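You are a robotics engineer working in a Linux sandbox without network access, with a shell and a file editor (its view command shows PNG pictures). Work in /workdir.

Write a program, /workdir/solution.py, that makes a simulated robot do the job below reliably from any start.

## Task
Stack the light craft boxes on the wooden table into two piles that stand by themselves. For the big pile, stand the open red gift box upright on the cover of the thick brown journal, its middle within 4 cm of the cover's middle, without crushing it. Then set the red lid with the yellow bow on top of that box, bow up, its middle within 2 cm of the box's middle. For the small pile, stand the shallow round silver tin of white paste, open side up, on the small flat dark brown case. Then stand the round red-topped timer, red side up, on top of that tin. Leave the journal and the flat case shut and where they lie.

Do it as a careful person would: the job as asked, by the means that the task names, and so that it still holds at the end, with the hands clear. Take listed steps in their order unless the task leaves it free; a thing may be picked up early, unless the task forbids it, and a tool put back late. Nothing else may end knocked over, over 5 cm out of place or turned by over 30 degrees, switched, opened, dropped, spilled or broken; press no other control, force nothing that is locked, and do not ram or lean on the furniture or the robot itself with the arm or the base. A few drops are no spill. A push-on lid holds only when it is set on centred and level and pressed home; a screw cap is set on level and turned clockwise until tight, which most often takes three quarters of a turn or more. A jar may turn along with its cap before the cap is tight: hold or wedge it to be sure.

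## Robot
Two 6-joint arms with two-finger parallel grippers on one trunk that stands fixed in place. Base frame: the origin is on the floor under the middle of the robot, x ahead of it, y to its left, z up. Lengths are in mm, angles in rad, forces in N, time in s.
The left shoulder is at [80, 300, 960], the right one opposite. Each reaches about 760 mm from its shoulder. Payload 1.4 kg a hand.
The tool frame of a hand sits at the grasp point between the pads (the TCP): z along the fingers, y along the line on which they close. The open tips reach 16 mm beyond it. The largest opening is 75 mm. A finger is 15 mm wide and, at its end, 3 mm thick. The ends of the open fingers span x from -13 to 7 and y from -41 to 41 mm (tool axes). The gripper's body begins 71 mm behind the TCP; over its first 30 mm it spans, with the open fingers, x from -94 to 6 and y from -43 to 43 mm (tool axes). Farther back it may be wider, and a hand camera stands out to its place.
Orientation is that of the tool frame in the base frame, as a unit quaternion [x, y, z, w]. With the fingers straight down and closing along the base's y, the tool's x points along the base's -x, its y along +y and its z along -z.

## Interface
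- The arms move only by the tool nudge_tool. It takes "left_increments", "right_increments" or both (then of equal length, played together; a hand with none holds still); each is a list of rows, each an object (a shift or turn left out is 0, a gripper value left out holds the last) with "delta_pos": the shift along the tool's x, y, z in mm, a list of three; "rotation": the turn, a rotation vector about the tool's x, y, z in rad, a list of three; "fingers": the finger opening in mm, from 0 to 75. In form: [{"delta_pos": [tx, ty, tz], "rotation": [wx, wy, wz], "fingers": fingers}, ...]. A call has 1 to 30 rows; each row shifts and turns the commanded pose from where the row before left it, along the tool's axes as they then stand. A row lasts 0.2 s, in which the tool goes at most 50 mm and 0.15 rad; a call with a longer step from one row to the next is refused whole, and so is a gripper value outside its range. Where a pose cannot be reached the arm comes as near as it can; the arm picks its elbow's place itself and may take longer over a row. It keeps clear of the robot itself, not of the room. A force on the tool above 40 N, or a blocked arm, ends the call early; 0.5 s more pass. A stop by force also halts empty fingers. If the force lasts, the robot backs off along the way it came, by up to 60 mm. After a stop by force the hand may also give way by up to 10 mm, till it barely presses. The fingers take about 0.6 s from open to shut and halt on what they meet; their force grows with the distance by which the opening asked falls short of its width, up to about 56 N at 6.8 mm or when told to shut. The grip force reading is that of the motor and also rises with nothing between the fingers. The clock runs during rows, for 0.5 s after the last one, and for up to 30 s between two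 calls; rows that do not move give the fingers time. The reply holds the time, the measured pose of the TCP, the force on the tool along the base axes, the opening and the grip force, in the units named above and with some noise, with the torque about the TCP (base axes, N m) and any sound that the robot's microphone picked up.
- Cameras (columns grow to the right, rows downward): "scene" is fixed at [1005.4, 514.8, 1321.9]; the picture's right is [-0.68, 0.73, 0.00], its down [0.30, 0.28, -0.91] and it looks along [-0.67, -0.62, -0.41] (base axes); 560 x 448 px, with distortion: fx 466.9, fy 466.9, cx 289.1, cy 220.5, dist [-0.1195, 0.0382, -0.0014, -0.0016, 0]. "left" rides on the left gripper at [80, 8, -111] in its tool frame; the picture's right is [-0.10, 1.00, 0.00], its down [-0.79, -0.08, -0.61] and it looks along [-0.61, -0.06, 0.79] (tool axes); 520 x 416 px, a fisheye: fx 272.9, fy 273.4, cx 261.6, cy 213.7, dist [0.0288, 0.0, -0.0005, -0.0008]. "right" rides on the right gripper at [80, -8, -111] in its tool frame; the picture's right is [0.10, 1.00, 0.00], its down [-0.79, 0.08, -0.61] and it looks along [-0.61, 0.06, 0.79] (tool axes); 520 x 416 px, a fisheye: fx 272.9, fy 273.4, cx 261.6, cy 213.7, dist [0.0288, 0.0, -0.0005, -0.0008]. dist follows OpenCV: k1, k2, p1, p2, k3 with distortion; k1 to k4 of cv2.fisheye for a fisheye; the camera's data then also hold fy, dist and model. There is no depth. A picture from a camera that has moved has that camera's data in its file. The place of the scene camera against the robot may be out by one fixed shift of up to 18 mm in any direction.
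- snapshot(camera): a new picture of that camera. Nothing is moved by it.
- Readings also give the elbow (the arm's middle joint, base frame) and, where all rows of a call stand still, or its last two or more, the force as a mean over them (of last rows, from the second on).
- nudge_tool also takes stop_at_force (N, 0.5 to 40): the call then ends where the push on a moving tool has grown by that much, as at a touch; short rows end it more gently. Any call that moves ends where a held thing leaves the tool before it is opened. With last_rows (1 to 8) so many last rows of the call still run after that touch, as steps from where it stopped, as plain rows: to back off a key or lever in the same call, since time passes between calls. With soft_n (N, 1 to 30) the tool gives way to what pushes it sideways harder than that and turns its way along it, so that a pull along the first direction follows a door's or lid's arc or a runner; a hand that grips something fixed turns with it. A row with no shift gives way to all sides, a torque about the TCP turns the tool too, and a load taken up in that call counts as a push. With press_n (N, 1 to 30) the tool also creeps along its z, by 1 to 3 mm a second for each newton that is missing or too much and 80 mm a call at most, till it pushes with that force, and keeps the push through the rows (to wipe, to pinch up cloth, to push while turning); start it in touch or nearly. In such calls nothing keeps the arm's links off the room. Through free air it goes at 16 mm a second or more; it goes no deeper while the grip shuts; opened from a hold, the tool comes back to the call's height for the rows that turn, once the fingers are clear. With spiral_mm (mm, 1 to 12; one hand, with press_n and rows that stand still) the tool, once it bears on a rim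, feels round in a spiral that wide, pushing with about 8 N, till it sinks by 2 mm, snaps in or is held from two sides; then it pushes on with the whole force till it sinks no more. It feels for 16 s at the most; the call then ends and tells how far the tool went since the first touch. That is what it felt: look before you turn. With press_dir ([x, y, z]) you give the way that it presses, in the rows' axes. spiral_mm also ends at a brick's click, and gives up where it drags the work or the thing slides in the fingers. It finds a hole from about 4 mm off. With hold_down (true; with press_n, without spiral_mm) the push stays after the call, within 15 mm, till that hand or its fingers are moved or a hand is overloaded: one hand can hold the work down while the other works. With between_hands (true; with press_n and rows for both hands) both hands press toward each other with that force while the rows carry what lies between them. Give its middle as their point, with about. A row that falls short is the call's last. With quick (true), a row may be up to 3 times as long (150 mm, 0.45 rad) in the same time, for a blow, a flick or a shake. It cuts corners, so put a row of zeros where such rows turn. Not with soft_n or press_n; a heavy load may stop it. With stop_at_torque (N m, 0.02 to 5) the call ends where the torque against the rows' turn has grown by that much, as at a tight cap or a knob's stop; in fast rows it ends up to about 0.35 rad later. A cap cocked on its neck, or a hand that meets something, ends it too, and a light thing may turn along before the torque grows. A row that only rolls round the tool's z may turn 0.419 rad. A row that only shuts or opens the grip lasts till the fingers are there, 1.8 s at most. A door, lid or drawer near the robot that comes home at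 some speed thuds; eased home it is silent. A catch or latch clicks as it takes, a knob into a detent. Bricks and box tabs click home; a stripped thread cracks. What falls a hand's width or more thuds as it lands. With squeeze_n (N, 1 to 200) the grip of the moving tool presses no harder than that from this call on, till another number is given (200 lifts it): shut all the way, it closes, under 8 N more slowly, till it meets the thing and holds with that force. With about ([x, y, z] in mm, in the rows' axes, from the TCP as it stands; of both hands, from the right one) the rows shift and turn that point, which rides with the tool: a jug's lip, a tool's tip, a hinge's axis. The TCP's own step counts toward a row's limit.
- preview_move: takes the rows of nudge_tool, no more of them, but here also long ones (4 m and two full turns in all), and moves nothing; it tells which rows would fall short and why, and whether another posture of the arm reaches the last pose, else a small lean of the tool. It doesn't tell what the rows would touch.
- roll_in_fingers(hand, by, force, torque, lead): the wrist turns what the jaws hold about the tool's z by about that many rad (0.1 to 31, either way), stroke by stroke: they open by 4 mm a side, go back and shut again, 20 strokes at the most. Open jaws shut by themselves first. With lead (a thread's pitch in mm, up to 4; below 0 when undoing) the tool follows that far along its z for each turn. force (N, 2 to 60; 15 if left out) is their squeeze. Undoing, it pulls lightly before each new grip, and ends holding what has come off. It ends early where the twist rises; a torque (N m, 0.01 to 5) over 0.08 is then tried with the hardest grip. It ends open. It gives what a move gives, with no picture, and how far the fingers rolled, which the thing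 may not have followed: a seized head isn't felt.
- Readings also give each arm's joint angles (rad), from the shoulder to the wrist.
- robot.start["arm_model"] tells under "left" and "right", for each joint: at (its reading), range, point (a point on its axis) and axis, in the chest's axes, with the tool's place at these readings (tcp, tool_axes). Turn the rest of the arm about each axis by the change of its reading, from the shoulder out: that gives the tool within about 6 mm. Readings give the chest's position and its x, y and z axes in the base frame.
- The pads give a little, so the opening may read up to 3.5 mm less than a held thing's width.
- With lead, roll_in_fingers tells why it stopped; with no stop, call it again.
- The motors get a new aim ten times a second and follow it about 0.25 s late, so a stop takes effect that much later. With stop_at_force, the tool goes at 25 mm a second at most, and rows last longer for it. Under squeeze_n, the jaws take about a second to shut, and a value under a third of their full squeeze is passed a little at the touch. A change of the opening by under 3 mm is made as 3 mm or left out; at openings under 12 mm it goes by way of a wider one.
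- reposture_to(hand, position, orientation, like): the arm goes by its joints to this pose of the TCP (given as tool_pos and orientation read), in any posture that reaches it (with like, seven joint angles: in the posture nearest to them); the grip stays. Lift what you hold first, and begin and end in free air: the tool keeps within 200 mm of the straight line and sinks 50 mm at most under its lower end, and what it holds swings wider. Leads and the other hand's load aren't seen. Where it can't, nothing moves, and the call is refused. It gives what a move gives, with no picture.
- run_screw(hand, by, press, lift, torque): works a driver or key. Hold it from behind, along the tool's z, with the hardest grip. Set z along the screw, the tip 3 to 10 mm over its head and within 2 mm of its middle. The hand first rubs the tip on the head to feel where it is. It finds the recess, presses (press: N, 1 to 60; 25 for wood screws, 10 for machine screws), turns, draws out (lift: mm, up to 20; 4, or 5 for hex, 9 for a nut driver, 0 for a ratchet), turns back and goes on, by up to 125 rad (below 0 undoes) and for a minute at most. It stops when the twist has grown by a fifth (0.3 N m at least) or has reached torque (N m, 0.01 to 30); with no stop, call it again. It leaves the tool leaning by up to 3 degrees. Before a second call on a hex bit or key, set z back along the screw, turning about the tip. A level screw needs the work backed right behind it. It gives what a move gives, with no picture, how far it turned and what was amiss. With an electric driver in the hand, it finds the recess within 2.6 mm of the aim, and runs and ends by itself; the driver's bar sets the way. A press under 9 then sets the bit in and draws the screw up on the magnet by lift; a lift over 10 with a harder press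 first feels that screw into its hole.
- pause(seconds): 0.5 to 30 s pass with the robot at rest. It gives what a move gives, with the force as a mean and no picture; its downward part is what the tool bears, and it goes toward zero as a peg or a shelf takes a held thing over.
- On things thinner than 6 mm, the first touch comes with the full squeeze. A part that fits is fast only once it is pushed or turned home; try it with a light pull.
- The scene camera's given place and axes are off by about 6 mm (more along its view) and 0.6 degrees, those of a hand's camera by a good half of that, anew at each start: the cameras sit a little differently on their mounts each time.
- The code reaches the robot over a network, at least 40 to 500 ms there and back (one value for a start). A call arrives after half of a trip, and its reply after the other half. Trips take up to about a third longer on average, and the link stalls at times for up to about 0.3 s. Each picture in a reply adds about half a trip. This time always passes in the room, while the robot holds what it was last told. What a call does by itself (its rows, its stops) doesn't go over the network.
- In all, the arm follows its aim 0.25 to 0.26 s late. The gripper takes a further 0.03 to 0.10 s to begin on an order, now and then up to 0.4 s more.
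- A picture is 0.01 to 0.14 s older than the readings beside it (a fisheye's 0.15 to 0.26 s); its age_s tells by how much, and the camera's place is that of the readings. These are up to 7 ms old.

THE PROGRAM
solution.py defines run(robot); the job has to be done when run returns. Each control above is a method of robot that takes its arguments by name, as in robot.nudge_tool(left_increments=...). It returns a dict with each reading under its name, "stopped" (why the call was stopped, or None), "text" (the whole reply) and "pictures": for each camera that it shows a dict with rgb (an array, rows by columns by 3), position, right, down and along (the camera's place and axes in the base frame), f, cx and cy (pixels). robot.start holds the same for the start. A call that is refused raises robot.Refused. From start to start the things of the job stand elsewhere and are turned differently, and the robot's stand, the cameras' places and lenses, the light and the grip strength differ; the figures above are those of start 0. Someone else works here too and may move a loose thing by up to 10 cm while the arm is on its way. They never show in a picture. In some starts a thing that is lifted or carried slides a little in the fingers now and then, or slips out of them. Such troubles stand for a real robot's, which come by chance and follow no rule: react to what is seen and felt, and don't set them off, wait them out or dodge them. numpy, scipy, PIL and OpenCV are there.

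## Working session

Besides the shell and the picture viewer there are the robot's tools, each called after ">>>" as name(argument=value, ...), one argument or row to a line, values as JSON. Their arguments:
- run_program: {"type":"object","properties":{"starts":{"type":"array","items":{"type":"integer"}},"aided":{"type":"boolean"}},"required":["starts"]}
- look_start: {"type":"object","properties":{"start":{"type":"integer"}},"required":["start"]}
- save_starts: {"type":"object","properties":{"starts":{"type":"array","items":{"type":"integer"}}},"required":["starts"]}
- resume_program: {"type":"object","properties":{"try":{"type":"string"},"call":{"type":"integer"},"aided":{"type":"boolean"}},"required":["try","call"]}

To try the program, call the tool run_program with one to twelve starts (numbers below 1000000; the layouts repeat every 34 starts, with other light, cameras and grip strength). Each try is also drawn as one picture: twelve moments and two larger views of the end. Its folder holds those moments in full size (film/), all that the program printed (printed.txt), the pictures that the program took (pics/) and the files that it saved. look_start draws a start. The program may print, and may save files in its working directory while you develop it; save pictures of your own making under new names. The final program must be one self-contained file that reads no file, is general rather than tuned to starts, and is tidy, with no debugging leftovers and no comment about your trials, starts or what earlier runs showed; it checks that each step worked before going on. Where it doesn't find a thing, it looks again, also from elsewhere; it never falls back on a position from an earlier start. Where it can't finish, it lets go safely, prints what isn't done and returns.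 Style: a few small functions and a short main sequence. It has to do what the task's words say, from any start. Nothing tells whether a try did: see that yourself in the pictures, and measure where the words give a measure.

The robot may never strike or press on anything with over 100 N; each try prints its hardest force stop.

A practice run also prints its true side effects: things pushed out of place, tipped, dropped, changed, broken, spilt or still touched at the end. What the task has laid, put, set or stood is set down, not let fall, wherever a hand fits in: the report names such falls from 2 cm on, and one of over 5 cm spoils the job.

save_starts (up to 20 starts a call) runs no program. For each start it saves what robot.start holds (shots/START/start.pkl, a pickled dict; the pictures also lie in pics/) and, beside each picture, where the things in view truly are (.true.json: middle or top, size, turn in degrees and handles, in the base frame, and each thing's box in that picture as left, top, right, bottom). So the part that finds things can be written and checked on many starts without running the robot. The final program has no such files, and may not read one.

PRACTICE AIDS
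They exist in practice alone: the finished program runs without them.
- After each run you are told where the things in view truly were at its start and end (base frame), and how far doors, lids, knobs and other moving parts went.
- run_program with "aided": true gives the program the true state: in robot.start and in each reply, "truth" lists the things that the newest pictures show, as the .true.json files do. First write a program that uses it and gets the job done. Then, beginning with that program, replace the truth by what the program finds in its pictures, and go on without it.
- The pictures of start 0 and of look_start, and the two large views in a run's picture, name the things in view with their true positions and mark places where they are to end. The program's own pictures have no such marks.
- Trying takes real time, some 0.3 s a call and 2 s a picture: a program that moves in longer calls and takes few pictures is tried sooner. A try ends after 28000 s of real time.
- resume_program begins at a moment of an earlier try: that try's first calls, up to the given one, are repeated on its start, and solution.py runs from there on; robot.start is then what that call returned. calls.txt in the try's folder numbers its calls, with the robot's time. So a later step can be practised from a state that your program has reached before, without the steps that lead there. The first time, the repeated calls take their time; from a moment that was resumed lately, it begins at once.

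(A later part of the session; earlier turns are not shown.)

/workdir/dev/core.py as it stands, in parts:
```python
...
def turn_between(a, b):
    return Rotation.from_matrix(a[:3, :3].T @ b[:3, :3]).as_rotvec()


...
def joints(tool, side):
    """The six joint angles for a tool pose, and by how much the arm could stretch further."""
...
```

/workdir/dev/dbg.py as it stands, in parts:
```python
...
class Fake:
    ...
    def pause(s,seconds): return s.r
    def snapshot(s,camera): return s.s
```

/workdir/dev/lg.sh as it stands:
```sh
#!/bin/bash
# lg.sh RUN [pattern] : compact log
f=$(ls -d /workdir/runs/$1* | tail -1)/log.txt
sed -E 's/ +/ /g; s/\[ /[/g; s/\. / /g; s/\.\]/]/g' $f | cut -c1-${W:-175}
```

>>> run_program(
  starts=[1,2,3],
  aided=true,
)

```text
start 1: the program ran to its end; ended at 362 s after 246 calls; force stops 0; side effects: none; picture: runs/017_start1/film.png
truly, at the start (base frame, mm): keepsake box middle [580.0, -340.0, 848.0], turned 93.0 degrees; junk journal cover top [740.0, -131.0, 837.0], turned -154.0 degrees; box lid middle [470.0, -115.0, 826.0], turned -39.0 degrees; tin of solid paste middle [449.0, 44.0, 812.0], turned 97.0 degrees; ink pad middle [580.0, 216.0, 807.0], turned 92.0 degrees; kitchen timer middle [421.0, 224.0, 817.0], turned 38.0 degrees; dial middle [421.0, 224.0, 848.0], turned to 0.0 degrees (shut 0.0, open 355.0); ink pad lid middle [580.0, 216.0, 814.0], turned to -0.0 degrees (shut 0.0, open 180.0); wooden clapper middle [498.0, 630.0, 821.0], turned -90.0 degrees
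truly, at the end (base frame, mm): keepsake box middle [742.0, -123.0, 886.0], turned 98.0 degrees; box lid middle [742.0, -122.0, 934.0], turned 8.0 degrees; tin of solid paste middle [584.0, 218.0, 828.0], turned 113.0 degrees; ink pad middle [580.0, 216.0, 807.0], turned 92.0 degrees; kitchen timer middle [585.0, 218.0, 853.0], turned 37.0 degrees; dial middle [585.0, 218.0, 884.0], turned to 0.0 degrees (shut 0.0, open 355.0); ink pad lid middle [580.0, 216.0, 814.0], turned to -0.0 degrees (shut 0.0, open 180.0)
truly, parts that move: dial turns from 0 (shut) to 355 (open) degrees: 0 at the start, 0 to 0 on the way, 0 at the end; ink pad lid turns from 0 (shut) to 180 (open) degrees: -0 at the start, -0 to -0 on the way, -0 at the end; journal cover turns from 0 (shut) to 115 (open) degrees: -0 at the start, -0 to -0 on the way, -0 at the end; trigger turns from 0 (shut) to 17 (open) degrees: -0 at the start, -0 to -0 on the way, -0 at the end; filler flap turns from 0 (shut) to 125 (open) degrees: 0 at the start, 0 to 0 on the way, 0 at the end; spray button slides from 0 (shut) to 5 (open) mm: -0 at the start, -0 to -0 on the way, -0 at the end; steam dial turns from 0 (shut) to 120 (open) degrees: 0 at the start, 0 to 0 on the way, 0 at the end; heat dial turns from 0 (shut) to 270 (open) degrees: 0 at the start, 0 to 0 on the way, 0 at the end
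Trying again: the fingers missed the box.
Trying again: the fingers missed the box.
Trying again: the fingers missed the box.
Trying again: the left arm stopped short: stopped in row 5 (left hand): the held thing left the tool; the commanded pose is now the measured one.

start 2: the program ran to its end; ended at 271 s after 216 calls; force stops 0; side effects: none; picture: runs/017_start2/film.png
truly, at the start (base frame, mm): keepsake box middle [438.0, -323.0, 848.0], turned 155.0 degrees; junk journal cover top [705.0, -151.0, 837.0], turned 75.0 degrees; box lid middle [501.0, -96.0, 826.0], turned -177.0 degrees; tin of solid paste middle [408.0, 80.0, 812.0], turned -6.0 degrees; ink pad middle [536.0, 66.0, 807.0], turned 7.0 degrees; kitchen timer middle [445.0, 311.0, 817.0], turned 34.0 degrees; dial middle [445.0, 311.0, 848.0], turned to 0.0 degrees (shut 0.0, open 355.0); ink pad lid middle [536.0, 66.0, 814.0], turned to -0.0 degrees (shut 0.0, open 180.0); wooden clapper middle [498.0, 630.0, 821.0], turned -90.0 degrees
truly, at the end (base frame, mm): keepsake box middle [715.0, -157.0, 886.0], turned -174.0 degrees; box lid middle [715.0, -156.0, 934.0], turned -174.0 degrees; tin of solid paste middle [545.0, 63.0, 828.0], turned -2.0 degrees; ink pad middle [538.0, 65.0, 807.0], turned 7.0 degrees; kitchen timer middle [545.0, 62.0, 853.0], turned 8.0 degrees; dial middle [545.0, 62.0, 884.0], turned to 0.0 degrees (shut 0.0, open 355.0); ink pad lid middle [538.0, 65.0, 814.0], turned to -0.0 degrees (shut 0.0, open 180.0)
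truly, parts that move: dial turns from 0 (shut) to 355 (open) degrees: 0 at the start, 0 to 0 on the way, 0 at the end; ink pad lid turns from 0 (shut) to 180 (open) degrees: -0 at the start, -0 to -0 on the way, -0 at the end; journal cover turns from 0 (shut) to 115 (open) degrees: -0 at the start, -0 to -0 on the way, -0 at the end; trigger turns from 0 (shut) to 17 (open) degrees: -0 at the start, -0 to -0 on the way, -0 at the end; filler flap turns from 0 (shut) to 125 (open) degrees: 0 at the start, 0 to 0 on the way, 0 at the end; spray button slides from 0 (shut) to 5 (open) mm: -0 at the start, -0 to -0 on the way, -0 at the end; steam dial turns from 0 (shut) to 120 (open) degrees: 0 at the start, 0 to 0 on the way, 0 at the end; heat dial turns from 0 (shut) to 270 (open) degrees: 0 at the start, 0 to 0 on the way, 0 at the end
Trying again: the fingers missed the box.
Trying again: the fingers missed the box.

start 3: the program ran to its end; ended at 204 s after 178 calls; force stops 0; side effects: none; picture: runs/017_start3/film.png
truly, at the start (base frame, mm): keepsake box middle [550.0, -336.0, 848.0], turned -51.0 degrees; junk journal cover top [701.0, -114.0, 837.0], turned 84.0 degrees; box lid middle [419.0, -31.0, 826.0], turned 0.0 degrees; tin of solid paste middle [395.0, 156.0, 812.0], turned 169.0 degrees; ink pad middle [542.0, 141.0, 807.0], turned 97.0 degrees; kitchen timer middle [483.0, 274.0, 817.0], turned -129.0 degrees; dial middle [483.0, 274.0, 848.0], turned to 0.0 degrees (shut 0.0, open 355.0); ink pad lid middle [542.0, 141.0, 814.0], turned to -0.0 degrees (shut 0.0, open 180.0); wooden clapper middle [498.0, 630.0, 821.0], turned -90.0 degrees; filler flap middle [790.0, 288.0, 914.0], turned to 0.0 degrees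 (shut 0.0, open 125.0); spray button middle [793.0, 300.0, 943.0], slid to -0.0 (shut 0.0, open 5.0); steam dial middle [797.0, 319.0, 945.0], turned to 0.0 degrees (shut 0.0, open 120.0); iron middle [807.0, 362.0, 880.0], turned -102.0 degrees; heat dial middle [810.0, 376.0, 885.0], turned to 0.0 degrees (shut 0.0, open 270.0); filling cup middle [710.0, -362.0, 847.0], turned 90.0 degrees
truly, at the end (base frame, mm): keepsake box middle [704.0, -113.0, 886.0], turned -79.0 degrees; box lid middle [704.0, -112.0, 934.0], turned 11.0 degrees; tin of solid paste middle [548.0, 143.0, 828.0], turned 175.0 degrees; ink pad middle [544.0, 140.0, 807.0], turned 97.0 degrees; kitchen timer middle [550.0, 143.0, 853.0], turned -153.0 degrees; dial middle [550.0, 143.0, 884.0], turned to 0.0 degrees (shut 0.0, open 355.0); ink pad lid middle [544.0, 140.0, 814.0], turned to -0.0 degrees (shut 0.0, open 180.0)
truly, parts that move: dial turns from 0 (shut) to 355 (open) degrees: 0 at the start, 0 to 0 on the way, 0 at the end; ink pad lid turns from 0 (shut) to 180 (open) degrees: -0 at the start, -0 to -0 on the way, -0 at the end; filler flap turns from 0 (shut) to 125 (open) degrees: 0 at the start, 0 to 0 on the way, 0 at the end; spray button slides from 0 (shut) to 5 (open) mm: -0 at the start, -0 to -0 on the way, -0 at the end; steam dial turns from 0 (shut) to 120 (open) degrees: 0 at the start, 0 to 0 on the way, 0 at the end; heat dial turns from 0 (shut) to 270 (open) degrees: 0 at the start, 0 to 0 on the way, 0 at the end; journal cover turns from 0 (shut) to 115 (open) degrees: -0 at the start, -0 to -0 on the way, -0 at the end; trigger turns from 0 (shut) to 17 (open) degrees: -0 at the start, -0 to -0 on the way, -0 at the end
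```

```bash
cd /workdir/dev; for s in 1 2 3; do echo == $s; ./lg.sh 017_start$s | grep -E "grip|PRINT|!!|NONE|lower|PICK" ; done; ./lg.sh 017_start1 | grep -B14 -A22 '!!'
```

```text
== 1
PICK box tilt 64 heading 6 bearing -4
 grip (1.5, 8) 2.2 55.0 call 22
PRINT Trying again: the fingers missed the box.
PICK box tilt 64 heading 3 bearing -5
 grip (1.5, 8) 2.2 46.5 call 39
PRINT Trying again: the fingers missed the box.
PICK box tilt 64 heading 3 bearing -5
 grip (1.5, 8) 2.2 51.8 call 56
PRINT Trying again: the fingers missed the box.
PICK box tilt 64 heading 3 bearing -4
 grip (1.5, 8) 2.9 8.2 call 77
 lower 8 miss [2.5 0.5 2 ] lead [-0.5 -0.9 -7.9] call 93
PICK lid tilt 60 heading -38 bearing 25
 grip (0, 15) 16.6 14.6 call 115
 lower 9 miss [5.8 1.2 -1.4] lead [-9.6 -1.9 -17.3] call 137
PICK tin tilt 30 heading -30 bearing -34
 grip (0, 14) 70.4 16.7 call 164
 lower 7 miss [3.1 0.2 -0.6] lead [-0.8 -0.2 -7.4] call 181
PICK timer tilt 30 heading -15 bearing -12
 grip (0, 14) 61.8 9.8 call 203
 !! 206 stopped in row 5 (left hand): the held thing left the tool; the commanded pose is now the measured one stopped in row 5 (left hand): the held thing left the tool; the 
PRINT Trying again: the left arm stopped short: stopped in row 5 (left hand): the held thing left the tool; the commanded pose is now the measured one.
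PICK timer tilt 30 heading -15 bearing -12
 grip (0, 14) 61.8 9.3 call 223
 lower 7 miss [3.2 0.1 -2 ] lead [1.5 -0.9 -8.6] call 239
== 2
 box NONE 9 [475.8 -319.2 800 ] 0.50/0.90/1 0.23/0.95/1 0.21/0.95/0
PICK box tilt 55 heading -22 bearing 1
 grip (1.5, 8) 2.2 48.4 call 24
PRINT Trying again: the fingers missed the box.
PICK box tilt 55 heading -20 bearing 1
 grip (1.5, 8) 2.2 44.9 call 41
PRINT Trying again: the fingers missed the box.
PICK box tilt 55 heading -21 bearing 1
 grip (1.5, 8) 2.5 29.9 call 60
 lower 8 miss [4.1 1.1 -0.7] lead [-0.4 -2.6 -5.4] call 77
PICK lid tilt 60 heading 4 bearing 26
 grip (0, 15) 17.7 14.2 call 99
 lower 8 miss [2.5 0.1 -0.5] lead [-1.4 -0.9 -12.9] call 122
PICK tin tilt 30 heading -30 bearing -34
 grip (0, 14) 71.0 11.6 call 148
 lower 7 miss [3.7 -1.7 -1.4] lead [-1.3 1.2 -9.3] call 166
PICK timer tilt 30 heading -0 bearing 2
 grip (0, 14) 61.7 9.5 call 191
 lower 8 miss [3.6 -1.2 -4 ] lead [1.3 -0.2 -6.6] call 209
== 3
PICK box tilt 55 heading 39 bearing -4
 grip (1.5, 8) 2.4 51.9 call 21
 lower 6 miss [3.2 1.1 2.9] lead [-1.4 -1.4 -1.6] call 36
PICK lid tilt 60 heading 1 bearing 37
 grip (0, 15) 17.1 15.5 call 58
 lower 10 miss [5.7 1.5 -1.4] lead [-7.7 -2.7 -20.6] call 82
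PICK tin tilt 30 heading -30 bearing -24
 grip (0, 14) 71.4 15.0 call 109
 lower 8 miss [2.5 0 -1.7] lead [0.1 -0.4 -7.5] call 131
PICK timer tilt 30 heading -0 bearing -3
 grip (0, 14) 61.6 11.0 call 153
 lower 8 miss [3.9 -1.5 -2.7] lead [0.1 -0.9 -7 ] call 171
look 33 find left call 193 t286 [397.4 218.9 971.2] w 75.0
 T paste [583, 218] y113 t0 z816 | timer [421, 224] y38 t0 z800
 timer [416.6 221.6 800 ] [-0 0 0] d [-12 0.7] 0.94/1.00/0 0.94/1.00/0 0.94/1.00/0 err [0.5 -0.1 1.4 -0.2 -0.5 1.4]
PICK timer tilt 30 heading -15 bearing -12
look 34 pick_up left call 196 t290 [379.8 232 894.2] w 75.0
 T paste [583, 218] y113 t0 z816 | timer [421, 224] y38 t0 z800
 timer [416 222.5 800 ] [0 -0 -15] d [-0.6 0.9] 0.99/1.00/0 0.99/1.00/0 0.97/1.00/0 err [0.6 -0.1 1.5 -0.2 -0.6 1.9]
 home 0 miss [0.2 0.1 2.3] turn 0.6 lead [-0.2 -0.1 -2.4] slack 273
look 35 pick_up left call 199 t294 [378.5 232.7 832.3] w 75.0
 T paste [583, 218] y113 t0 z816 | timer [421, 224] y38 t0 z800
 timer [416.4 220.7 800 ] [0 -0 -15] d [0.4 -1.8] 0.94/1.00/0 0.94/1.00/0 0.94/1.00/0 err [0.6 -0.1 1.5 -0.2 -0.6 2.5]
 home 1 miss [-0.3 0.8 -0.5] turn 0.5 lead [0.1 -0.5 -1.3] slack 272
 home 1 miss [-1.3 -0.2 -1.9] turn 0.7 lead [0.9 -0.5 1.9] slack 236
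 grip (0, 14) 61.8 9.8 call 203
 !! 206 stopped in row 5 (left hand): the held thing left the tool; the commanded pose is now the measured one stopped in row 5 (left hand): the held thing left the tool; the 
PRINT Trying again: the left arm stopped short: stopped in row 5 (left hand): the held thing left the tool; the commanded pose is now the measured one.
look 36 find left call 212 t314 [384.8 220.1 971.6] w 75.0
 T paste [583, 218] y113 t0 z816 | timer [453, 223] y36 t0 z800
 timer [448.1 220.6 800 ] [0 -0 -15] d [31.7 -0.1] 0.95/1.00/0 0.95/1.00/0 0.95/1.00/0 err [0.6 0 1.5 -0.3 -0.6 2.8]
PICK timer tilt 30 heading -15 bearing -12
look 37 pick_up left call 215 t317 [413.2 231.6 894.8] w 75.0
 T paste [583, 218] y113 t0 z816 | timer [453, 223] y36 t0 z800
 timer [447.1 221.5 800 ] [0 -0 -15] d [-1.1 0.9] 0.99/1.00/0 0.99/1.00/0 0.99/1.00/0 err [0.6 0 1.6 -0.3 -0.7 3 ]
 home 1 miss [0.9 0.6 1 ] turn 0.2 lead [-3.7 -0.7 -3.3] slack 246
look 38 pick_up left call 219 t323 [410.3 232.2 830.9] w 75.0
 T paste [583, 218] y113 t0 z816 | timer [453, 223] y36 t0 z800
 timer [448.1 220.4 800 ] [0 -0 -15] d [1.1 -1.1] 0.94/1.00/0 0.94/1.00/0 0.94/1.00/0 err [0.6 0.1 1.6 -0.3 -0.6 3.3]
 home 1 miss [-0.6 0.8 0.6] turn 0.2 lead [-3.1 -1.2 -3.5] slack 246
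 home 1 miss [-0.7 -0.4 0.3] turn 0.2 lead [0.8 -2.8 -1.7] slack 208
 grip (0, 14) 61.8 9.3 call 223
look 39 sight left call 228 t337 [566.7 217.3 909.9] w 61.8
 T paste [583, 218] y113 t0 z816 | timer [575, 218] y37 t0 z880
 load timer [0.6 -0.5 0.5] [-0.6 -0.4 0.4] 1.00/0.67 at [571.2 217.1 879.3] [0.9 0.6 -13.9]
 tin [577.7 216.4 815 ] [0 -0 -14.1] d [-0.9 0.4] 0.98/0.68/0 0.98/0.68/0 0.98/0.68/0 err [0.7 0.1 1.6 -0.3 -0.7 3.6]
look 40 put_round left call 231 t341 [569.2 217.1 879.2] w 61.8
 T paste [583, 218] y113 t0 z816 | timer [577, 218] y37 t1 z850
 load timer [-0.1 -0.2 0.1] [-0.1 -0 0.1] 1.00/0.67 at [573.3 216.7 848.5] [0.6 1.2 -13.8]
```

```bash
cd /workdir/dev; cat > t8.py <<'E'
import pickle,glob,numpy as np,cv2
from core import *
import matplotlib; matplotlib.use('Agg'); import matplotlib.pyplot as plt
fig,ax=plt.subplots(6,6,figsize=(20,14))
c=0
for d in sorted(glob.glob('/workdir/runs/017*')):
    M=pickle.load(open(d+'/moves.pkl','rb'))
    for hand,side in(('right',-1),('left',1)):
        m=[x for x in M if x['hand']==hand and 'lower' not in x['by'] and 'grip' not in x['by']]
        q0=np.array([joints(x['before'],side)[0] for x in m]);q1=np.array([joints(x['reading'],side)[0] for x in m]);qc=np.array([joints(x['command'],side)[0] for x in m])
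        for j in range(6):
            dq=np.degrees(q1-q0)[:,j]; ax[j,c].scatter(np.arcsinh(dq*5),np.degrees(qc-q1)[:,j],s=8,c=np.arange(len(m))); ax[j,c].set_ylim(-2.5,2.5); ax[j,c].grid(); ax[j,c].set_title(f'{d[-6:]} {hand} j{j}',fontsize=8)
        c+=1
plt.tight_layout(); plt.savefig('m.png',dpi=80)
E
python t8.py
```

```text
Traceback (most recent call last):
  File "/workdir/dev/t8.py", line 3, in <module>
    import matplotlib; matplotlib.use('Agg'); import matplotlib.pyplot as plt
    ^^^^^^^^^^^^^^^^^
ModuleNotFoundError: No module named 'matplotlib'
```

```bash
cd /workdir; sed -n 19,24p runs/017_start1/calls.txt | cut -c1-200; cp solution.py dev/sol_wrap.py; cat > solution.py <<'E'
def run(robot):
    def show(tag, r):
        o=[(r['right_grip_width'], r['right_grasp_force'])]
        for _ in range(2):
            r=robot.pause(seconds=0.5); o.append((r['right_grip_width'], r['right_grasp_force']))
        print(tag,o)
    def g(*ws, **k): return robot.nudge_tool(right_increments=[{'fingers':w} for w in ws], **k)
    for w in (2.6,2.2,1.8,1.4,1.0):
        g(14); show(('plain',w), g(w))
    for w in (2.0,1.0):
        g(14); show(('ramp',w), g(11,8,5,w))
    g(14); show('shut', g(0)); robot.pause(seconds=5); g(40)
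E
```

```text
19 35.0 s nudge_tool
20 36.1 s nudge_tool
21 37.5 s nudge_tool
22 39.0 s nudge_tool
23 40.2 s nudge_tool
24 42.5 s nudge_tool
```

>>> resume_program(
  try="017_start1",
  call=21,
  aided=true,
)

```text
start 1: the program ran to its end; ended at 88 s after 34 calls; force stops 0; side effects: none; picture: runs/018_start1/film.png
truly, at the start (base frame, mm): keepsake box middle [580.0, -340.0, 848.0], turned 93.0 degrees; junk journal cover top [740.0, -131.0, 837.0], turned -154.0 degrees; box lid middle [470.0, -115.0, 826.0], turned -39.0 degrees; tin of solid paste middle [449.0, 44.0, 812.0], turned 97.0 degrees; ink pad middle [580.0, 216.0, 807.0], turned 92.0 degrees; kitchen timer middle [421.0, 224.0, 817.0], turned 38.0 degrees; dial middle [421.0, 224.0, 848.0], turned to 0.0 degrees (shut 0.0, open 355.0); ink pad lid middle [580.0, 216.0, 814.0], turned to -0.0 degrees (shut 0.0, open 180.0); wooden clapper middle [498.0, 630.0, 821.0], turned -90.0 degrees
truly, at the end (base frame, mm): keepsake box middle [580.0, -340.0, 849.0], turned 92.0 degrees; junk journal cover top [740.0, -131.0, 837.0], turned -154.0 degrees; box lid middle [470.0, -115.0, 826.0], turned -39.0 degrees; tin of solid paste middle [449.0, 44.0, 812.0], turned 97.0 degrees; ink pad middle [580.0, 216.0, 807.0], turned 92.0 degrees; kitchen timer middle [421.0, 224.0, 817.0], turned 38.0 degrees; filling cup middle [710.0, -363.0, 847.0], turned 90.0 degrees; journal cover middle [740.0, -131.0, 836.0], turned to -0.0 degrees (shut 0.0, open 115.0); junk journal middle [737.0, -132.0, 817.0], turned -154.0 degrees; dial middle [421.0, 224.0, 848.0], turned to 0.0 degrees (shut 0.0, open 355.0); trigger middle [860.0, -307.0, 950.0], turned to -0.0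 degrees (shut 0.0, open 17.0); water sprayer middle [867.0, -326.0, 897.0], turned -70.0 degrees; ink pad lid middle [580.0, 216.0, 814.0], turned to -0.0 degrees (shut 0.0, open 180.0)
truly, parts that move: dial turns from 0 (shut) to 355 (open) degrees: 0 at the start, 0 to 0 on the way, 0 at the end; ink pad lid turns from 0 (shut) to 180 (open) degrees: -0 at the start, -0 to -0 on the way, -0 at the end; journal cover turns from 0 (shut) to 115 (open) degrees: -0 at the start, -0 to -0 on the way, -0 at the end; trigger turns from 0 (shut) to 17 (open) degrees: -0 at the start, -0 to -0 on the way, -0 at the end; filler flap turns from 0 (shut) to 125 (open) degrees: 0 at the start, 0 to 0 on the way, 0 at the end; spray button slides from 0 (shut) to 5 (open) mm: -0 at the start, -0 to -0 on the way, -0 at the end
('plain', 2.6) [(2.9, 5.6), (2.9, 6.0), (2.9, 6.0)]
('plain', 2.2) [(2.9, 6.1), (2.9, 5.8), (2.9, 6.6)]
('plain', 1.8) [(2.9, 6.4), (2.9, 5.8), (2.9, 6.2)]
('plain', 1.4) [(2.2, 54.8), (2.2, 55.5), (2.2, 54.9)]
('plain', 1.0) [(2.2, 55.1), (2.2, 54.6), (2.2, 55.3)]
('ramp', 2.0) [(2.9, 5.5), (2.9, 5.4), (2.9, 5.6)]
('ramp', 1.0) [(2.2, 55.4), (2.2, 55.1), (2.2, 55.5)]
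shut [(2.2, 54.4), (2.2, 55.2), (2.2, 55.0)]
```

```bash
cd /workdir; cat > solution.py <<'E'
def run(robot):
    def show(tag, r):
        o=[(r['right_grip_width'], r['right_grasp_force'])]
        for _ in range(2):
            r=robot.pause(seconds=0.5); o.append((r['right_grip_width'], r['right_grasp_force']))
        print(tag,o)
    def g(*ws, **k): return robot.nudge_tool(right_increments=[{'fingers':w} for w in ws], **k)
    for w in (3.0,1.6):
        g(14); show(('plain',w), g(w))
    for w in (13,12.2,15,20):
        g(w); show(('from',w), g(1.8))
    for k in range(3):
        g(14,squeeze_n=200); g(2.0); show('then shut 12', g(0,squeeze_n=12))
    for k in range(2):
        g(14,squeeze_n=200); show('2 sq 12', g(2.0,squeeze_n=12))
    g(14,squeeze_n=200); g(2.0)
    r=robot.nudge_tool(right_increments=[{'delta_pos':[-18,0,-9]}]*6)
    r=robot.nudge_tool(right_increments=[{'delta_pos':[0,40,0]}]*3+[{'delta_pos':[0,-40,0]}]*3)
    r=robot.pause(seconds=5)
    print(r['right_grip_width'], r['right_grasp_force'],[(t['centre'],t['tilt'],t['yaw'],t['foot_top_z']) for t in robot.snapshot(camera='right')['truth'] if t['name']=='keepsake box'])
E
```

```text
(no output)
```

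>>> resume_program(
  try="017_start1",
  call=21,
  aided=true,
)

```text
start 1: the program ran to its end; ended at 113 s after 53 calls; force stops 0; side effects: keepsake box is still touched; picture: runs/019_start1/film.png
truly, at the start (base frame, mm): keepsake box middle [580.0, -340.0, 848.0], turned 93.0 degrees; junk journal cover top [740.0, -131.0, 837.0], turned -154.0 degrees; box lid middle [470.0, -115.0, 826.0], turned -39.0 degrees; tin of solid paste middle [449.0, 44.0, 812.0], turned 97.0 degrees; ink pad middle [580.0, 216.0, 807.0], turned 92.0 degrees; kitchen timer middle [421.0, 224.0, 817.0], turned 38.0 degrees; dial middle [421.0, 224.0, 848.0], turned to 0.0 degrees (shut 0.0, open 355.0); ink pad lid middle [580.0, 216.0, 814.0], turned to -0.0 degrees (shut 0.0, open 180.0); wooden clapper middle [498.0, 630.0, 821.0], turned -90.0 degrees
truly, at the end (base frame, mm): keepsake box middle [566.0, -307.0, 940.0], turned 92.0 degrees; junk journal cover top [740.0, -131.0, 837.0], turned -154.0 degrees; box lid middle [470.0, -115.0, 826.0], turned -39.0 degrees; tin of solid paste middle [449.0, 44.0, 812.0], turned 97.0 degrees; ink pad middle [580.0, 216.0, 807.0], turned 92.0 degrees; kitchen timer middle [421.0, 224.0, 817.0], turned 38.0 degrees; filling cup middle [710.0, -363.0, 847.0], turned 90.0 degrees; journal cover middle [740.0, -131.0, 836.0], turned to -0.0 degrees (shut 0.0, open 115.0); dial middle [421.0, 224.0, 848.0], turned to 0.0 degrees (shut 0.0, open 355.0); junk journal middle [737.0, -132.0, 817.0], turned -154.0 degrees; trigger middle [860.0, -307.0, 950.0], turned to -0.0 degrees (shut 0.0, open 17.0); water sprayer middle [867.0, -326.0, 897.0], turned -70.0 degrees; ink pad lid middle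 [580.0, 216.0, 814.0], turned to -0.0 degrees (shut 0.0, open 180.0)
truly, parts that move: dial turns from 0 (shut) to 355 (open) degrees: 0 at the start, 0 to 0 on the way, 0 at the end; ink pad lid turns from 0 (shut) to 180 (open) degrees: -0 at the start, -0 to -0 on the way, -0 at the end; journal cover turns from 0 (shut) to 115 (open) degrees: -0 at the start, -0 to -0 on the way, -0 at the end; trigger turns from 0 (shut) to 17 (open) degrees: -0 at the start, -0 to -0 on the way, -0 at the end
('plain', 3.0) [(3.8, 0.0), (3.8, 0.1), (3.8, 0.1)]
('plain', 1.6) [(2.9, 8.3), (2.9, 8.1), (2.9, 8.9)]
('from', 13) [(2.9, 6.8), (2.9, 6.6), (2.9, 6.0)]
('from', 12.2) [(2.9, 5.8), (2.9, 6.2), (2.9, 6.9)]
('from', 15) [(2.9, 6.5), (2.9, 5.8), (2.9, 6.2)]
('from', 20) [(2.9, 6.2), (2.9, 6.2), (2.9, 6.5)]
then shut 12 [(2.9, 12.1), (2.9, 12.9), (2.9, 12.7)]
then shut 12 [(2.9, 7.3), (2.9, 7.0), (2.9, 6.8)]
then shut 12 [(2.9, 13.4), (2.9, 12.7), (2.9, 13.6)]
2 sq 12 [(2.2, 55.9), (2.2, 55.1), (2.2, 54.8)]
2 sq 12 [(2.6, 52.0), (2.2, 55.3), (2.2, 54.8)]
2.2 55.0 [([566.0, -307.0, 940.0], 3, 92.0, [887.0, 993.0])]
```

```bash
cd /workdir/dev; cat > t8.py <<'E'
import pickle,glob,sys,numpy as np,cv2
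from core import *
np.set_printoptions(precision=2,suppress=True,linewidth=170)
rows=[]
for d in sorted(glob.glob('/workdir/runs/'+sys.argv[1]+'*')):
    M=pickle.load(open(d+'/moves.pkl','rb'))
    for hand,side in(('right',-1),('left',1)):
        m=[x for x in M if x['hand']==hand and 'lower' not in x['by'] and 'grip' not in x['by']]
        q0=np.array([joints(x['before'],side)[0] for x in m]);q1=np.array([joints(x['reading'],side)[0] for x in m]);qc=np.array([joints(x['command'],side)[0] for x in m])
        ims=[]
        for j in range(6):
            dq=np.degrees(q1-q0)[:,j]; lag=np.degrees(qc-q1)[:,j]
            im=np.full((200,300,3),255,np.uint8)
            for g in(-2,-1,0,1,2): cv2.line(im,(0,100-40*g),(300,100-40*g),(200,200,200))
            for g in(-10,-1,-.1,0,.1,1,10): x=int(150+np.arcsinh(g*10)*20); cv2.line(im,(x,0),(x,200),(200,200,200))
            for a,b,x in zip(dq,lag,m): cv2.circle(im,(int(150+np.arcsinh(a*10)*20),int(100-40*b)),2,(0,0,255) if x['rows']>3 else (255,0,0),-1)
            cv2.putText(im,f'{d[-2:]} {hand} j{j}',(2,12),0,.45,(0,0,0)); cv2.rectangle(im,(0,0),(299,199),(0,0,0)); ims.append(im)
        rows.append(np.hstack(ims))
cv2.imwrite('m.png',np.vstack(rows))
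E
python t8.py 017
```

```text
(no output)
```

View /workdir/dev/m.png

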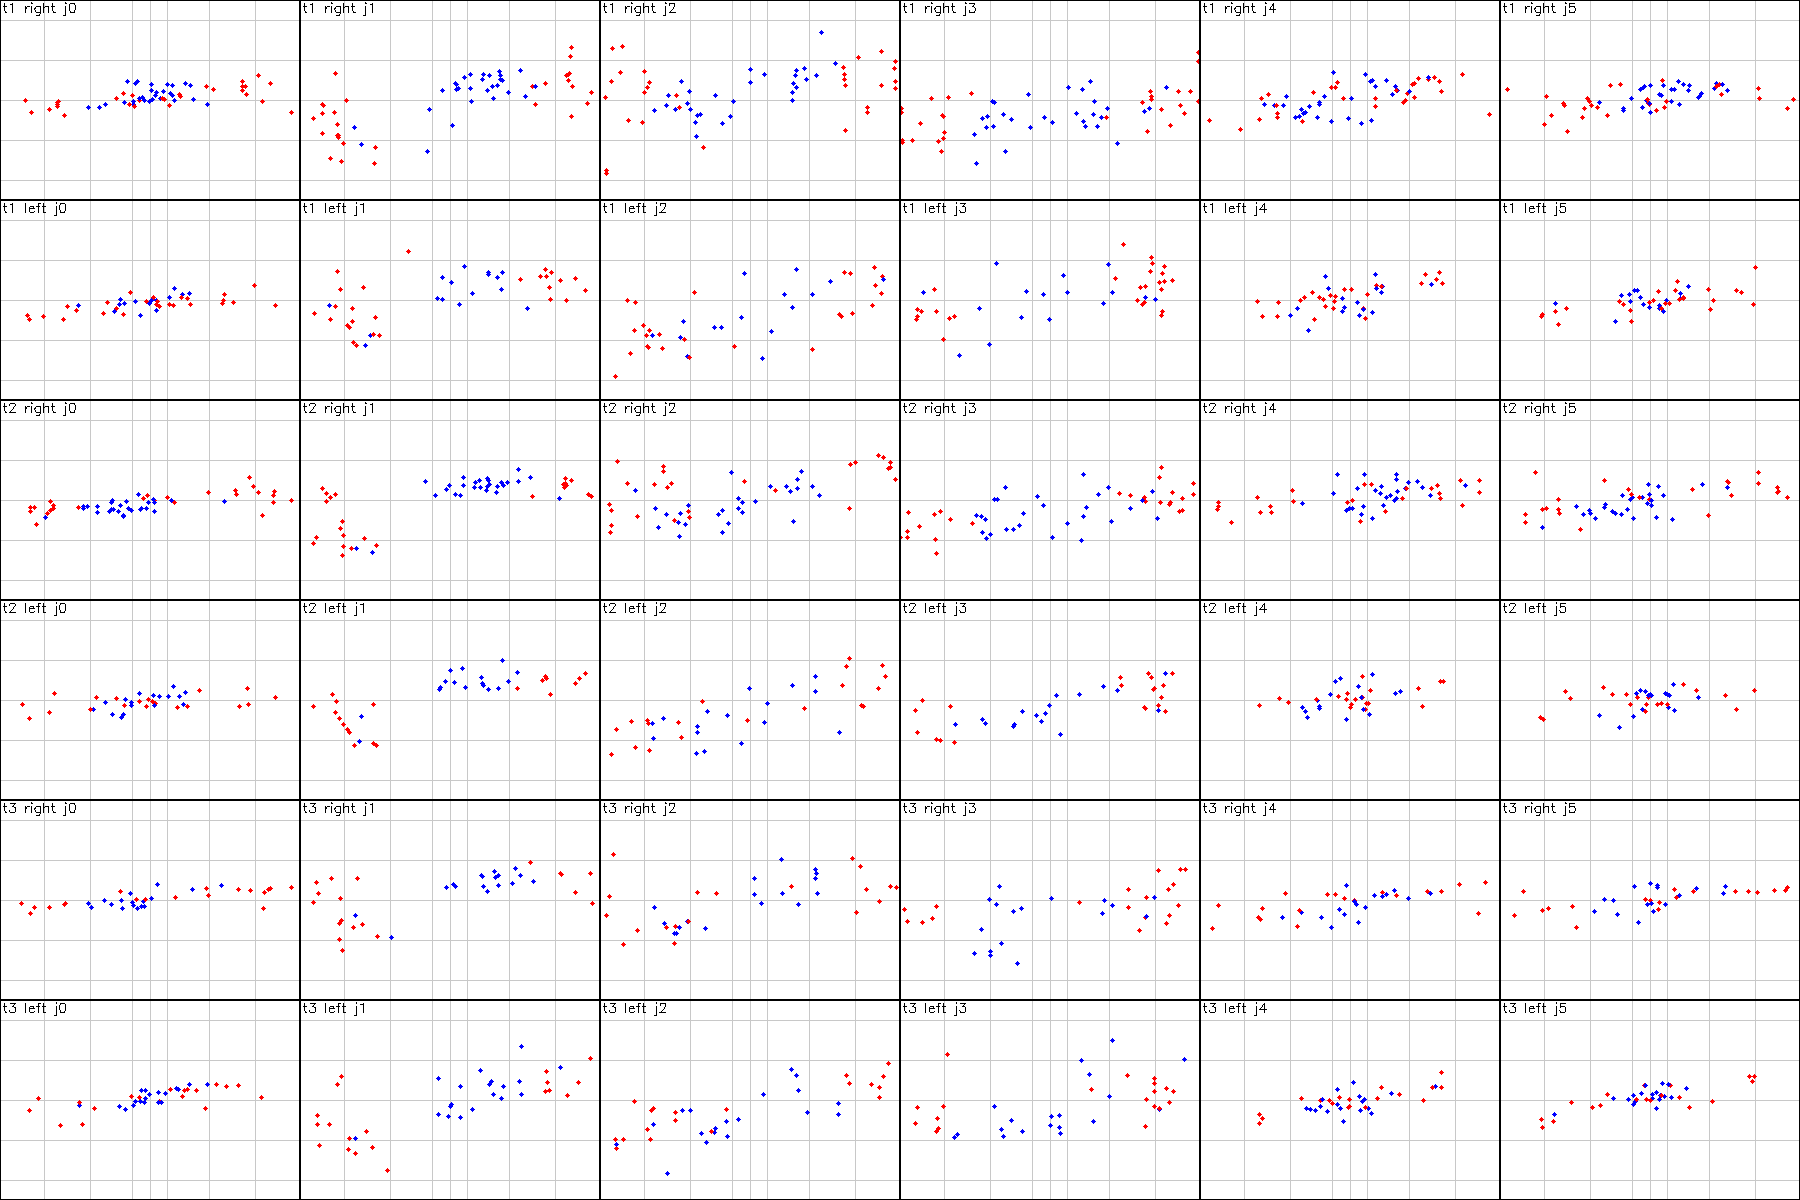

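```bash
cd /workdir; cat > solution.py <<'E'
def run(robot):
    def rd(r): return '%.1f/%.0f'%(r['right_grip_width'], r['right_grasp_force'])
    def g(*ws, **k): return rd(robot.nudge_tool(right_increments=[{'fingers':w} for w in ws], **k))
    def mv(d=0.3,**k): return rd(robot.nudge_tool(right_increments=[{'delta_pos':[0,0,d]},{'delta_pos':[0,0,-d]}],**k))
    def p(): return rd(robot.pause(seconds=0.5))
    for k in range(3): print('A',g(14),g(2.0),p(),mv(),p())
    for k in range(4): print('B',g(14,squeeze_n=200),g(2.0),g(0,squeeze_n=12),p(),mv(),p())
    for k in range(3): print('C',g(14,squeeze_n=200),g(2.4),p(),mv(),p())
    for k in range(3): print('D',g(14,squeeze_n=200),g(3.2),g(0,squeeze_n=12),p(),mv(),p())
    for k in range(2): print('E',g(14,squeeze_n=200),g(0,squeeze_n=6),p(),mv(),p())
    g(40,squeeze_n=200)
E
```

```text
(no output)
```

>>> resume_program(
  try="017_start1",
  call=21,
)

```text
start 1: the program ran to its end; ended at 146 s after 83 calls; force stops 0; side effects: none; picture: runs/020_start1/film.png
truly, at the start (base frame, mm): keepsake box middle [580.0, -340.0, 848.0], turned 93.0 degrees; junk journal cover top [740.0, -131.0, 837.0], turned -154.0 degrees; box lid middle [470.0, -115.0, 826.0], turned -39.0 degrees; tin of solid paste middle [449.0, 44.0, 812.0], turned 97.0 degrees; ink pad middle [580.0, 216.0, 807.0], turned 92.0 degrees; kitchen timer middle [421.0, 224.0, 817.0], turned 38.0 degrees; dial middle [421.0, 224.0, 848.0], turned to 0.0 degrees (shut 0.0, open 355.0); ink pad lid middle [580.0, 216.0, 814.0], turned to -0.0 degrees (shut 0.0, open 180.0); wooden clapper middle [498.0, 630.0, 821.0], turned -90.0 degrees
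truly, at the end (base frame, mm): keepsake box middle [580.0, -339.0, 849.0], turned 92.0 degrees; junk journal cover top [740.0, -131.0, 837.0], turned -154.0 degrees; box lid middle [470.0, -115.0, 826.0], turned -39.0 degrees; tin of solid paste middle [449.0, 44.0, 812.0], turned 97.0 degrees; ink pad middle [580.0, 216.0, 807.0], turned 92.0 degrees; kitchen timer middle [421.0, 224.0, 817.0], turned 38.0 degrees; filling cup middle [710.0, -363.0, 847.0], turned 90.0 degrees; journal cover middle [740.0, -131.0, 836.0], turned to -0.0 degrees (shut 0.0, open 115.0); junk journal middle [737.0, -132.0, 817.0], turned -154.0 degrees; dial middle [421.0, 224.0, 848.0], turned to 0.0 degrees (shut 0.0, open 355.0); trigger middle [860.0, -307.0, 950.0], turned to -0.0 degrees (shut 0.0, open 17.0); water sprayer middle [867.0, -326.0, 897.0], turned -70.0 degrees; ink pad lid middle [580.0, 216.0, 814.0], turned to -0.0 degrees (shut 0.0, open 180.0)
truly, parts that move: dial turns from 0 (shut) to 355 (open) degrees: 0 at the start, 0 to 0 on the way, 0 at the end; ink pad lid turns from 0 (shut) to 180 (open) degrees: -0 at the start, -0 to -0 on the way, -0 at the end; journal cover turns from 0 (shut) to 115 (open) degrees: -0 at the start, -0 to -0 on the way, -0 at the end; trigger turns from 0 (shut) to 17 (open) degrees: -0 at the start, -0 to -0 on the way, -0 at the end
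A 13.9/0 2.9/6 2.9/6 2.9/6 2.9/5
A 13.9/0 2.9/6 2.9/6 2.9/6 2.9/6
A 13.9/0 2.9/6 2.9/6 2.9/7 2.9/6
B 13.9/0 2.9/6 2.9/14 2.9/13 2.9/13 2.9/13
B 13.8/0 2.9/8 2.9/8 2.9/8 2.9/7 2.9/8
B 13.9/0 2.9/6 2.9/13 2.9/13 2.9/13 2.9/13
B 13.8/0 2.9/7 2.9/8 2.9/7 2.9/7 2.9/8
C 13.9/0 2.9/6 2.9/6 2.9/7 2.9/6
C 13.9/0 2.9/6 2.9/7 2.9/7 2.9/6
C 13.9/0 2.9/6 2.9/6 2.9/6 2.9/6
D 13.9/0 3.8/0 2.7/14 2.7/14 2.7/14 2.7/14
D 13.8/0 3.5/0 2.9/13 2.9/13 2.9/14 2.9/13
D 13.8/0 3.5/0 2.7/14 2.7/13 2.7/13 2.7/13
E 13.8/0 2.9/8 2.9/8 2.9/9 2.9/8
E 13.8/0 2.9/8 2.9/8 2.9/7 2.9/8
```

```bash
cd /workdir/dev; cp sol_wrap.py ../solution.py; cat > mv.py <<'E'
import pickle,glob,sys,numpy as np
from core import *
np.set_printoptions(precision=1,suppress=True,linewidth=170)
d=sorted(glob.glob('/workdir/runs/'+sys.argv[1]+'*'))[-1]
M=pickle.load(open(d+'/moves.pkl','rb')); a,b=int(sys.argv[2]),int(sys.argv[3])
m=[x for x in M if a<=x['call']<=b]; ref=m[0]['reading']; side=1 if m[0]['hand']=='left' else -1
for x in m:
    by=[f for f in x['by'] if f not in('<lambda>','steer','send')]
    print(x['call'],by[0][:7],x['rows'],'pos',(x['reading']-ref)[:3,3],'rot',np.degrees(ref[:3,:3]@turn_between(ref,x['reading'])),'lead',(x['command']-x['reading'])[:3,3],'qlag',np.degrees(joints(x['command'],side)[0]-joints(x['reading'],side)[0])[1:4],'f',np.array(x['f']))
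E
python mv.py 017_start1 120 140; python mv.py 017_start3 64 83
```

```text
122 home_in 1 pos [0. 0. 0.] rot [0. 0. 0.] lead [ 0.6 -1.2  1.6] qlag [-0.2  0.4 -0.7] f [4.  1.7 0.9]
123 home_in 1 pos [ 0.5 -1.8 -0.3] rot [-0.2  0.1 -0.5] lead [ 1.4 -0.4  1.9] qlag [-0.   0.1 -0.7] f [-2.6 -0.9 -0.7]
124 home_in 2 pos [ 2.2 -1.4 -5. ] rot [-0.  -0.5 -0.4] lead [ 0.6 -0.4 -4.9] qlag [ 0.3  0.6 -0.9] f [2.6 2.1 2.6]
125 home_in 1 pos [  1.6  -2.5 -13. ] rot [-0.3  0.  -0.9] lead [ 0.8  0.9 -4.5] qlag [ 0.2  0.8 -1.3] f [0.3 0.6 2.1]
126 home_in 2 pos [ 10.3  -7.2 -17.1] rot [-0.2  0.  -1.4] lead [ 1.  -0.4 -0.4] qlag [ 0.1  0.1 -0.4] f [-9.4 -1.3 -2.1]
127 home_in 1 pos [ 11.8  -9.4 -15.2] rot [-0.1  0.4 -0.9] lead [ 1.6 -0.5 -0.3] qlag [ 0.   0.5 -1.1] f [-8.2 -1.1 -1.8]
128 glide 3 pos [ 15.7 -11.9 -27.9] rot [ 2.3  4.2 -0.7] lead [ 1.5  0.  -0.8] qlag [ 0.3 -0.3 -0.3] f [-1.2  0.3 -0.8]
129 lower 1 pos [ 16.1 -11.7 -30.1] rot [ 2.3  4.3 -0.7] lead [ 1.3 -0.1 -2.1] qlag [ 0.1  0.5 -0.9] f [-7.5 -0.9 -1.7]
130 lower 1 pos [ 16.8 -11.8 -30.5] rot [ 2.2  4.2 -0.8] lead [ 0.5  0.1 -5.2] qlag [ 0.   1.3 -1.6] f [-1.1  0.1  1.8]
131 lower 1 pos [ 16.8 -12.  -34.9] rot [ 2.3  4.3 -0.7] lead [ 0.5  0.3 -4.3] qlag [-0.   1.3 -1.6] f [1.2 0.3 2.1]
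132 lower 1 pos [ 17.  -11.6 -37.2] rot [ 2.3  4.2 -0.7] lead [ 0.   0.1 -5.5] qlag [-0.1  1.6 -1.7] f [0.2 0.4 2.1]
133 lower 1 pos [ 18.1 -11.4 -39.5] rot [ 2.5  3.8 -0.7] lead [-1.5 -0.1 -6.7] qlag [-0.2  1.7 -1.3] f [3.8 1.9 2.1]
134 lower 1 pos [ 20.1 -11.  -41.6] rot [ 2.8  2.8 -0.7] lead [-4.3 -0.6 -8.1] qlag [-0.2  1.2  0.3] f [8.1 2.1 2.2]
135 lower 1 pos [ 21.2 -10.4 -42.6] rot [ 3.   2.4 -0.7] lead [ -7.   -1.4 -10.6] qlag [-0.7  2.4  0. ] f [7.1 2.1 2.5]
136 lower 1 pos [ 21.1 -10.7 -42.4] rot [ 3.2  1.5 -0.8] lead [ -9.   -1.6 -14.3] qlag [-0.6  2.2  1. ] f [8.8 2.3 3.1]
137 lower 1 pos [ 21.7 -10.4 -42.9] rot [ 3.4  1.1 -0.8] lead [ -9.6  -1.9 -17.3] qlag [-0.4  2.2  1.2] f [8.3 3.7 3.1]
138 grip 1 pos [ 21.3 -11.  -45.1] rot [ 3.4  1.  -0.8] lead [ -9.2  -1.3 -15.1] qlag [-0.2  1.4  2. ] f [5.6 1.8 2.1]
139 move 7 pos [-15.8 -20.4 -11.3] rot [ 3.1  1.9 -1.1] lead [-3.1  0.3  9.8] qlag [-1.5  1.1 -0.4] f [ 5.1  1.1 -0.1]
140 grip 1 pos [-16.9 -20.8 -11.5] rot [ 3.2  1.9 -0.9] lead [-2.   0.7 10. ] qlag [-1.2  0.5 -0.2] f [5.6 1.5 0.6]
66 home_in 1 pos [0. 0. 0.] rot [0. 0. 0.] lead [ 2.9 -1.2 -2.1] qlag [ 0.3  0.5 -1.6] f [-6.1 -0.9  0.2]
67 home_in 1 pos [1.4 0.  1.5] rot [ 0.1 -0.5 -0.1] lead [ 3.1 -1.8 -0.9] qlag [ 0.3  0.1 -1.1] f [-2.5 -0.5  0. ]
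68 home_in 2 pos [ 2.9 -0.4 -4. ] rot [ 0.1 -1.1  0. ] lead [ 2.1 -2.  -6.7] qlag [ 0.6  0.7 -1.3] f [-0.8  0.2  2. ]
69 home_in 1 pos [  2.4  -1.5 -12.4] rot [ 0.1 -1.  -0.1] lead [ 1.9 -1.3 -5.2] qlag [ 0.6  0.2 -0.7] f [-6.2 -1.4  0. ]
70 home_in 2 pos [  9.7  -7.4 -17.5] rot [ 0.1 -0.5 -0.1] lead [ 3.5 -1.3 -0.1] qlag [ 0.6 -0.8 -0. ] f [-6.8  0.1 -2.3]
71 home_in 1 pos [ 13.3  -9.4 -13.3] rot [ 0.2 -0.6 -0.2] lead [ 3.  -0.6 -0.3] qlag [ 0.6 -0.7 -0.1] f [-6.3 -1.7 -2. ]
72 glide 3 pos [ 17.5 -10.9 -24.4] rot [2.1 3.8 0.3] lead [ 1.8  0.1 -2.1] qlag [ 0.5 -0.2 -0.4] f [ 2.3  1.3 -1. ]
73 lower 1 pos [ 17.5 -10.7 -24.7] rot [2.1 3.8 0.3] lead [ 1.5  0.1 -5.3] qlag [ 0.5  0.5 -1.1] f [-0.4  0.8  1.2]
74 lower 1 pos [ 17.4 -10.6 -26.8] rot [2.1 3.8 0.3] lead [ 1.6  0.  -6.7] qlag [ 0.6  0.6 -1.4] f [1.9 1.3 2.3]
75 lower 1 pos [ 17.2 -11.  -30.1] rot [2.  3.9 0.3] lead [ 1.6  0.5 -6.9] qlag [ 0.6  0.8 -1.6] f [-0.5  0.2  1.1]
76 lower 1 pos [ 17.  -10.6 -33.7] rot [2.1 3.8 0.3] lead [ 1.7  0.4 -6.8] qlag [ 0.7  0.6 -1.4] f [0.1 0.1 2.3]
77 lower 1 pos [ 17.8 -10.5 -36.4] rot [2.1 3.8 0.3] lead [ 0.8  0.4 -7.6] qlag [ 0.5  1.  -1.7] f [-0.1 -0.5  1. ]
78 lower 1 pos [ 18.8  -9.4 -37.7] rot [2.4 3.2 0.2] lead [-0.6 -0.6 -9.8] qlag [ 0.6  0.9 -0.9] f [3.4 0.3 3.2]
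79 lower 1 pos [ 19.7  -9.6 -38.9] rot [2.6 2.7 0.3] lead [ -2.4  -0.8 -12.1] qlag [ 0.5  1.1 -0.5] f [1.7 0.  2.4]
80 lower 1 pos [ 20.3  -8.3 -40.2] rot [2.9 1.9 0.3] lead [ -4.1  -2.4 -14.3] qlag [0.5 1.  0.4] f [8.5 2.  1.9]
81 lower 1 pos [ 21.7  -9.3 -40.7] rot [3.  1.5 0.2] lead [ -7.   -2.3 -17.3] qlag [0.2 1.8 0.3] f [3.6 1.  2.6]
82 lower 1 pos [ 22.4  -8.9 -40.9] rot [3.3 0.7 0.3] lead [ -7.7  -2.7 -20.6] qlag [0.6 1.3 1.3] f [4.9 1.1 2.5]
83 grip 1 pos [ 21.4  -9.2 -44.6] rot [3.2 0.8 0.2] lead [ -6.7  -2.4 -16.9] qlag [0.6 0.6 1.8] f [2.2 0.6 2.5]
```

```bash
cd /workdir; cat > solution.py <<'E'
def run(robot):
    r=robot.start; print(r['text'][:600])
    for k in range(2):
        r=robot.snapshot(camera='left'); print([(t['centre'],t['tilt'],t['yaw'],t['foot_top_z']) for t in r['truth'] if t['name']=='kitchen timer'],r['left_tool_pos'],r['left_grip_width'])
        robot.pause(seconds=1)
E
python dev/mv.py 017_start1 202 211 2>&1 | cut -c1-100
```

```text
202 home_in 1 pos [0. 0. 0.] rot [0. 0. 0.] lead [ 0.9 -0.5  1.9] qlag [ 0.  -0.7  0.9] f [-2.7  0.6
203 grip 1 pos [0.  0.1 0. ] rot [-0.2  0.2  0.3] lead [ 0.9 -0.6  1.9] qlag [-0.  -0.6  0.7] f [-1.
204 move 3 pos [-10.7   2.3  12.5] rot [0.2 2.4 0.3] lead [10.4 -2.1 12.5] qlag [-0.9 -1.4  0.1] f [
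205 move 4 pos [-7.8  1.7 73.6] rot [0.2 1.9 0.2] lead [ 8.3 -1.3 13.4] qlag [-1.1 -1.2 -0.3] f [-0.
206 move 10 pos [86.3 -3.2 88.1] rot [-0.2 -0.8  0.9] lead [0. 0. 0.] qlag [0. 0. 0.] f [ 3.5 -0.5  
207 grip 1 pos [86.3 -3.3 87.9] rot [-0.2 -0.8  0.9] lead [0.  0.1 0.2] qlag [-0. -0.  0.] f [0.4 0.
208 move 7 pos [ 62.2   3.8 143.2] rot [-0.   0.2  1.1] lead [ 1.6 -1.2  8.3] qlag [-0.5 -0.9  0.4] 
209 grip 1 pos [ 62.3   3.9 143.2] rot [-0.   0.2  1.1] lead [ 1.5 -1.3  8.3] qlag [-0.5 -0.9  0.4] 
210 move 4 pos [-27.2  -1.3 141.8] rot [ 2.9 13.9  2.5] lead [-2.2 -1.   2.7] qlag [-0.2 -0.4  0.8] 
```

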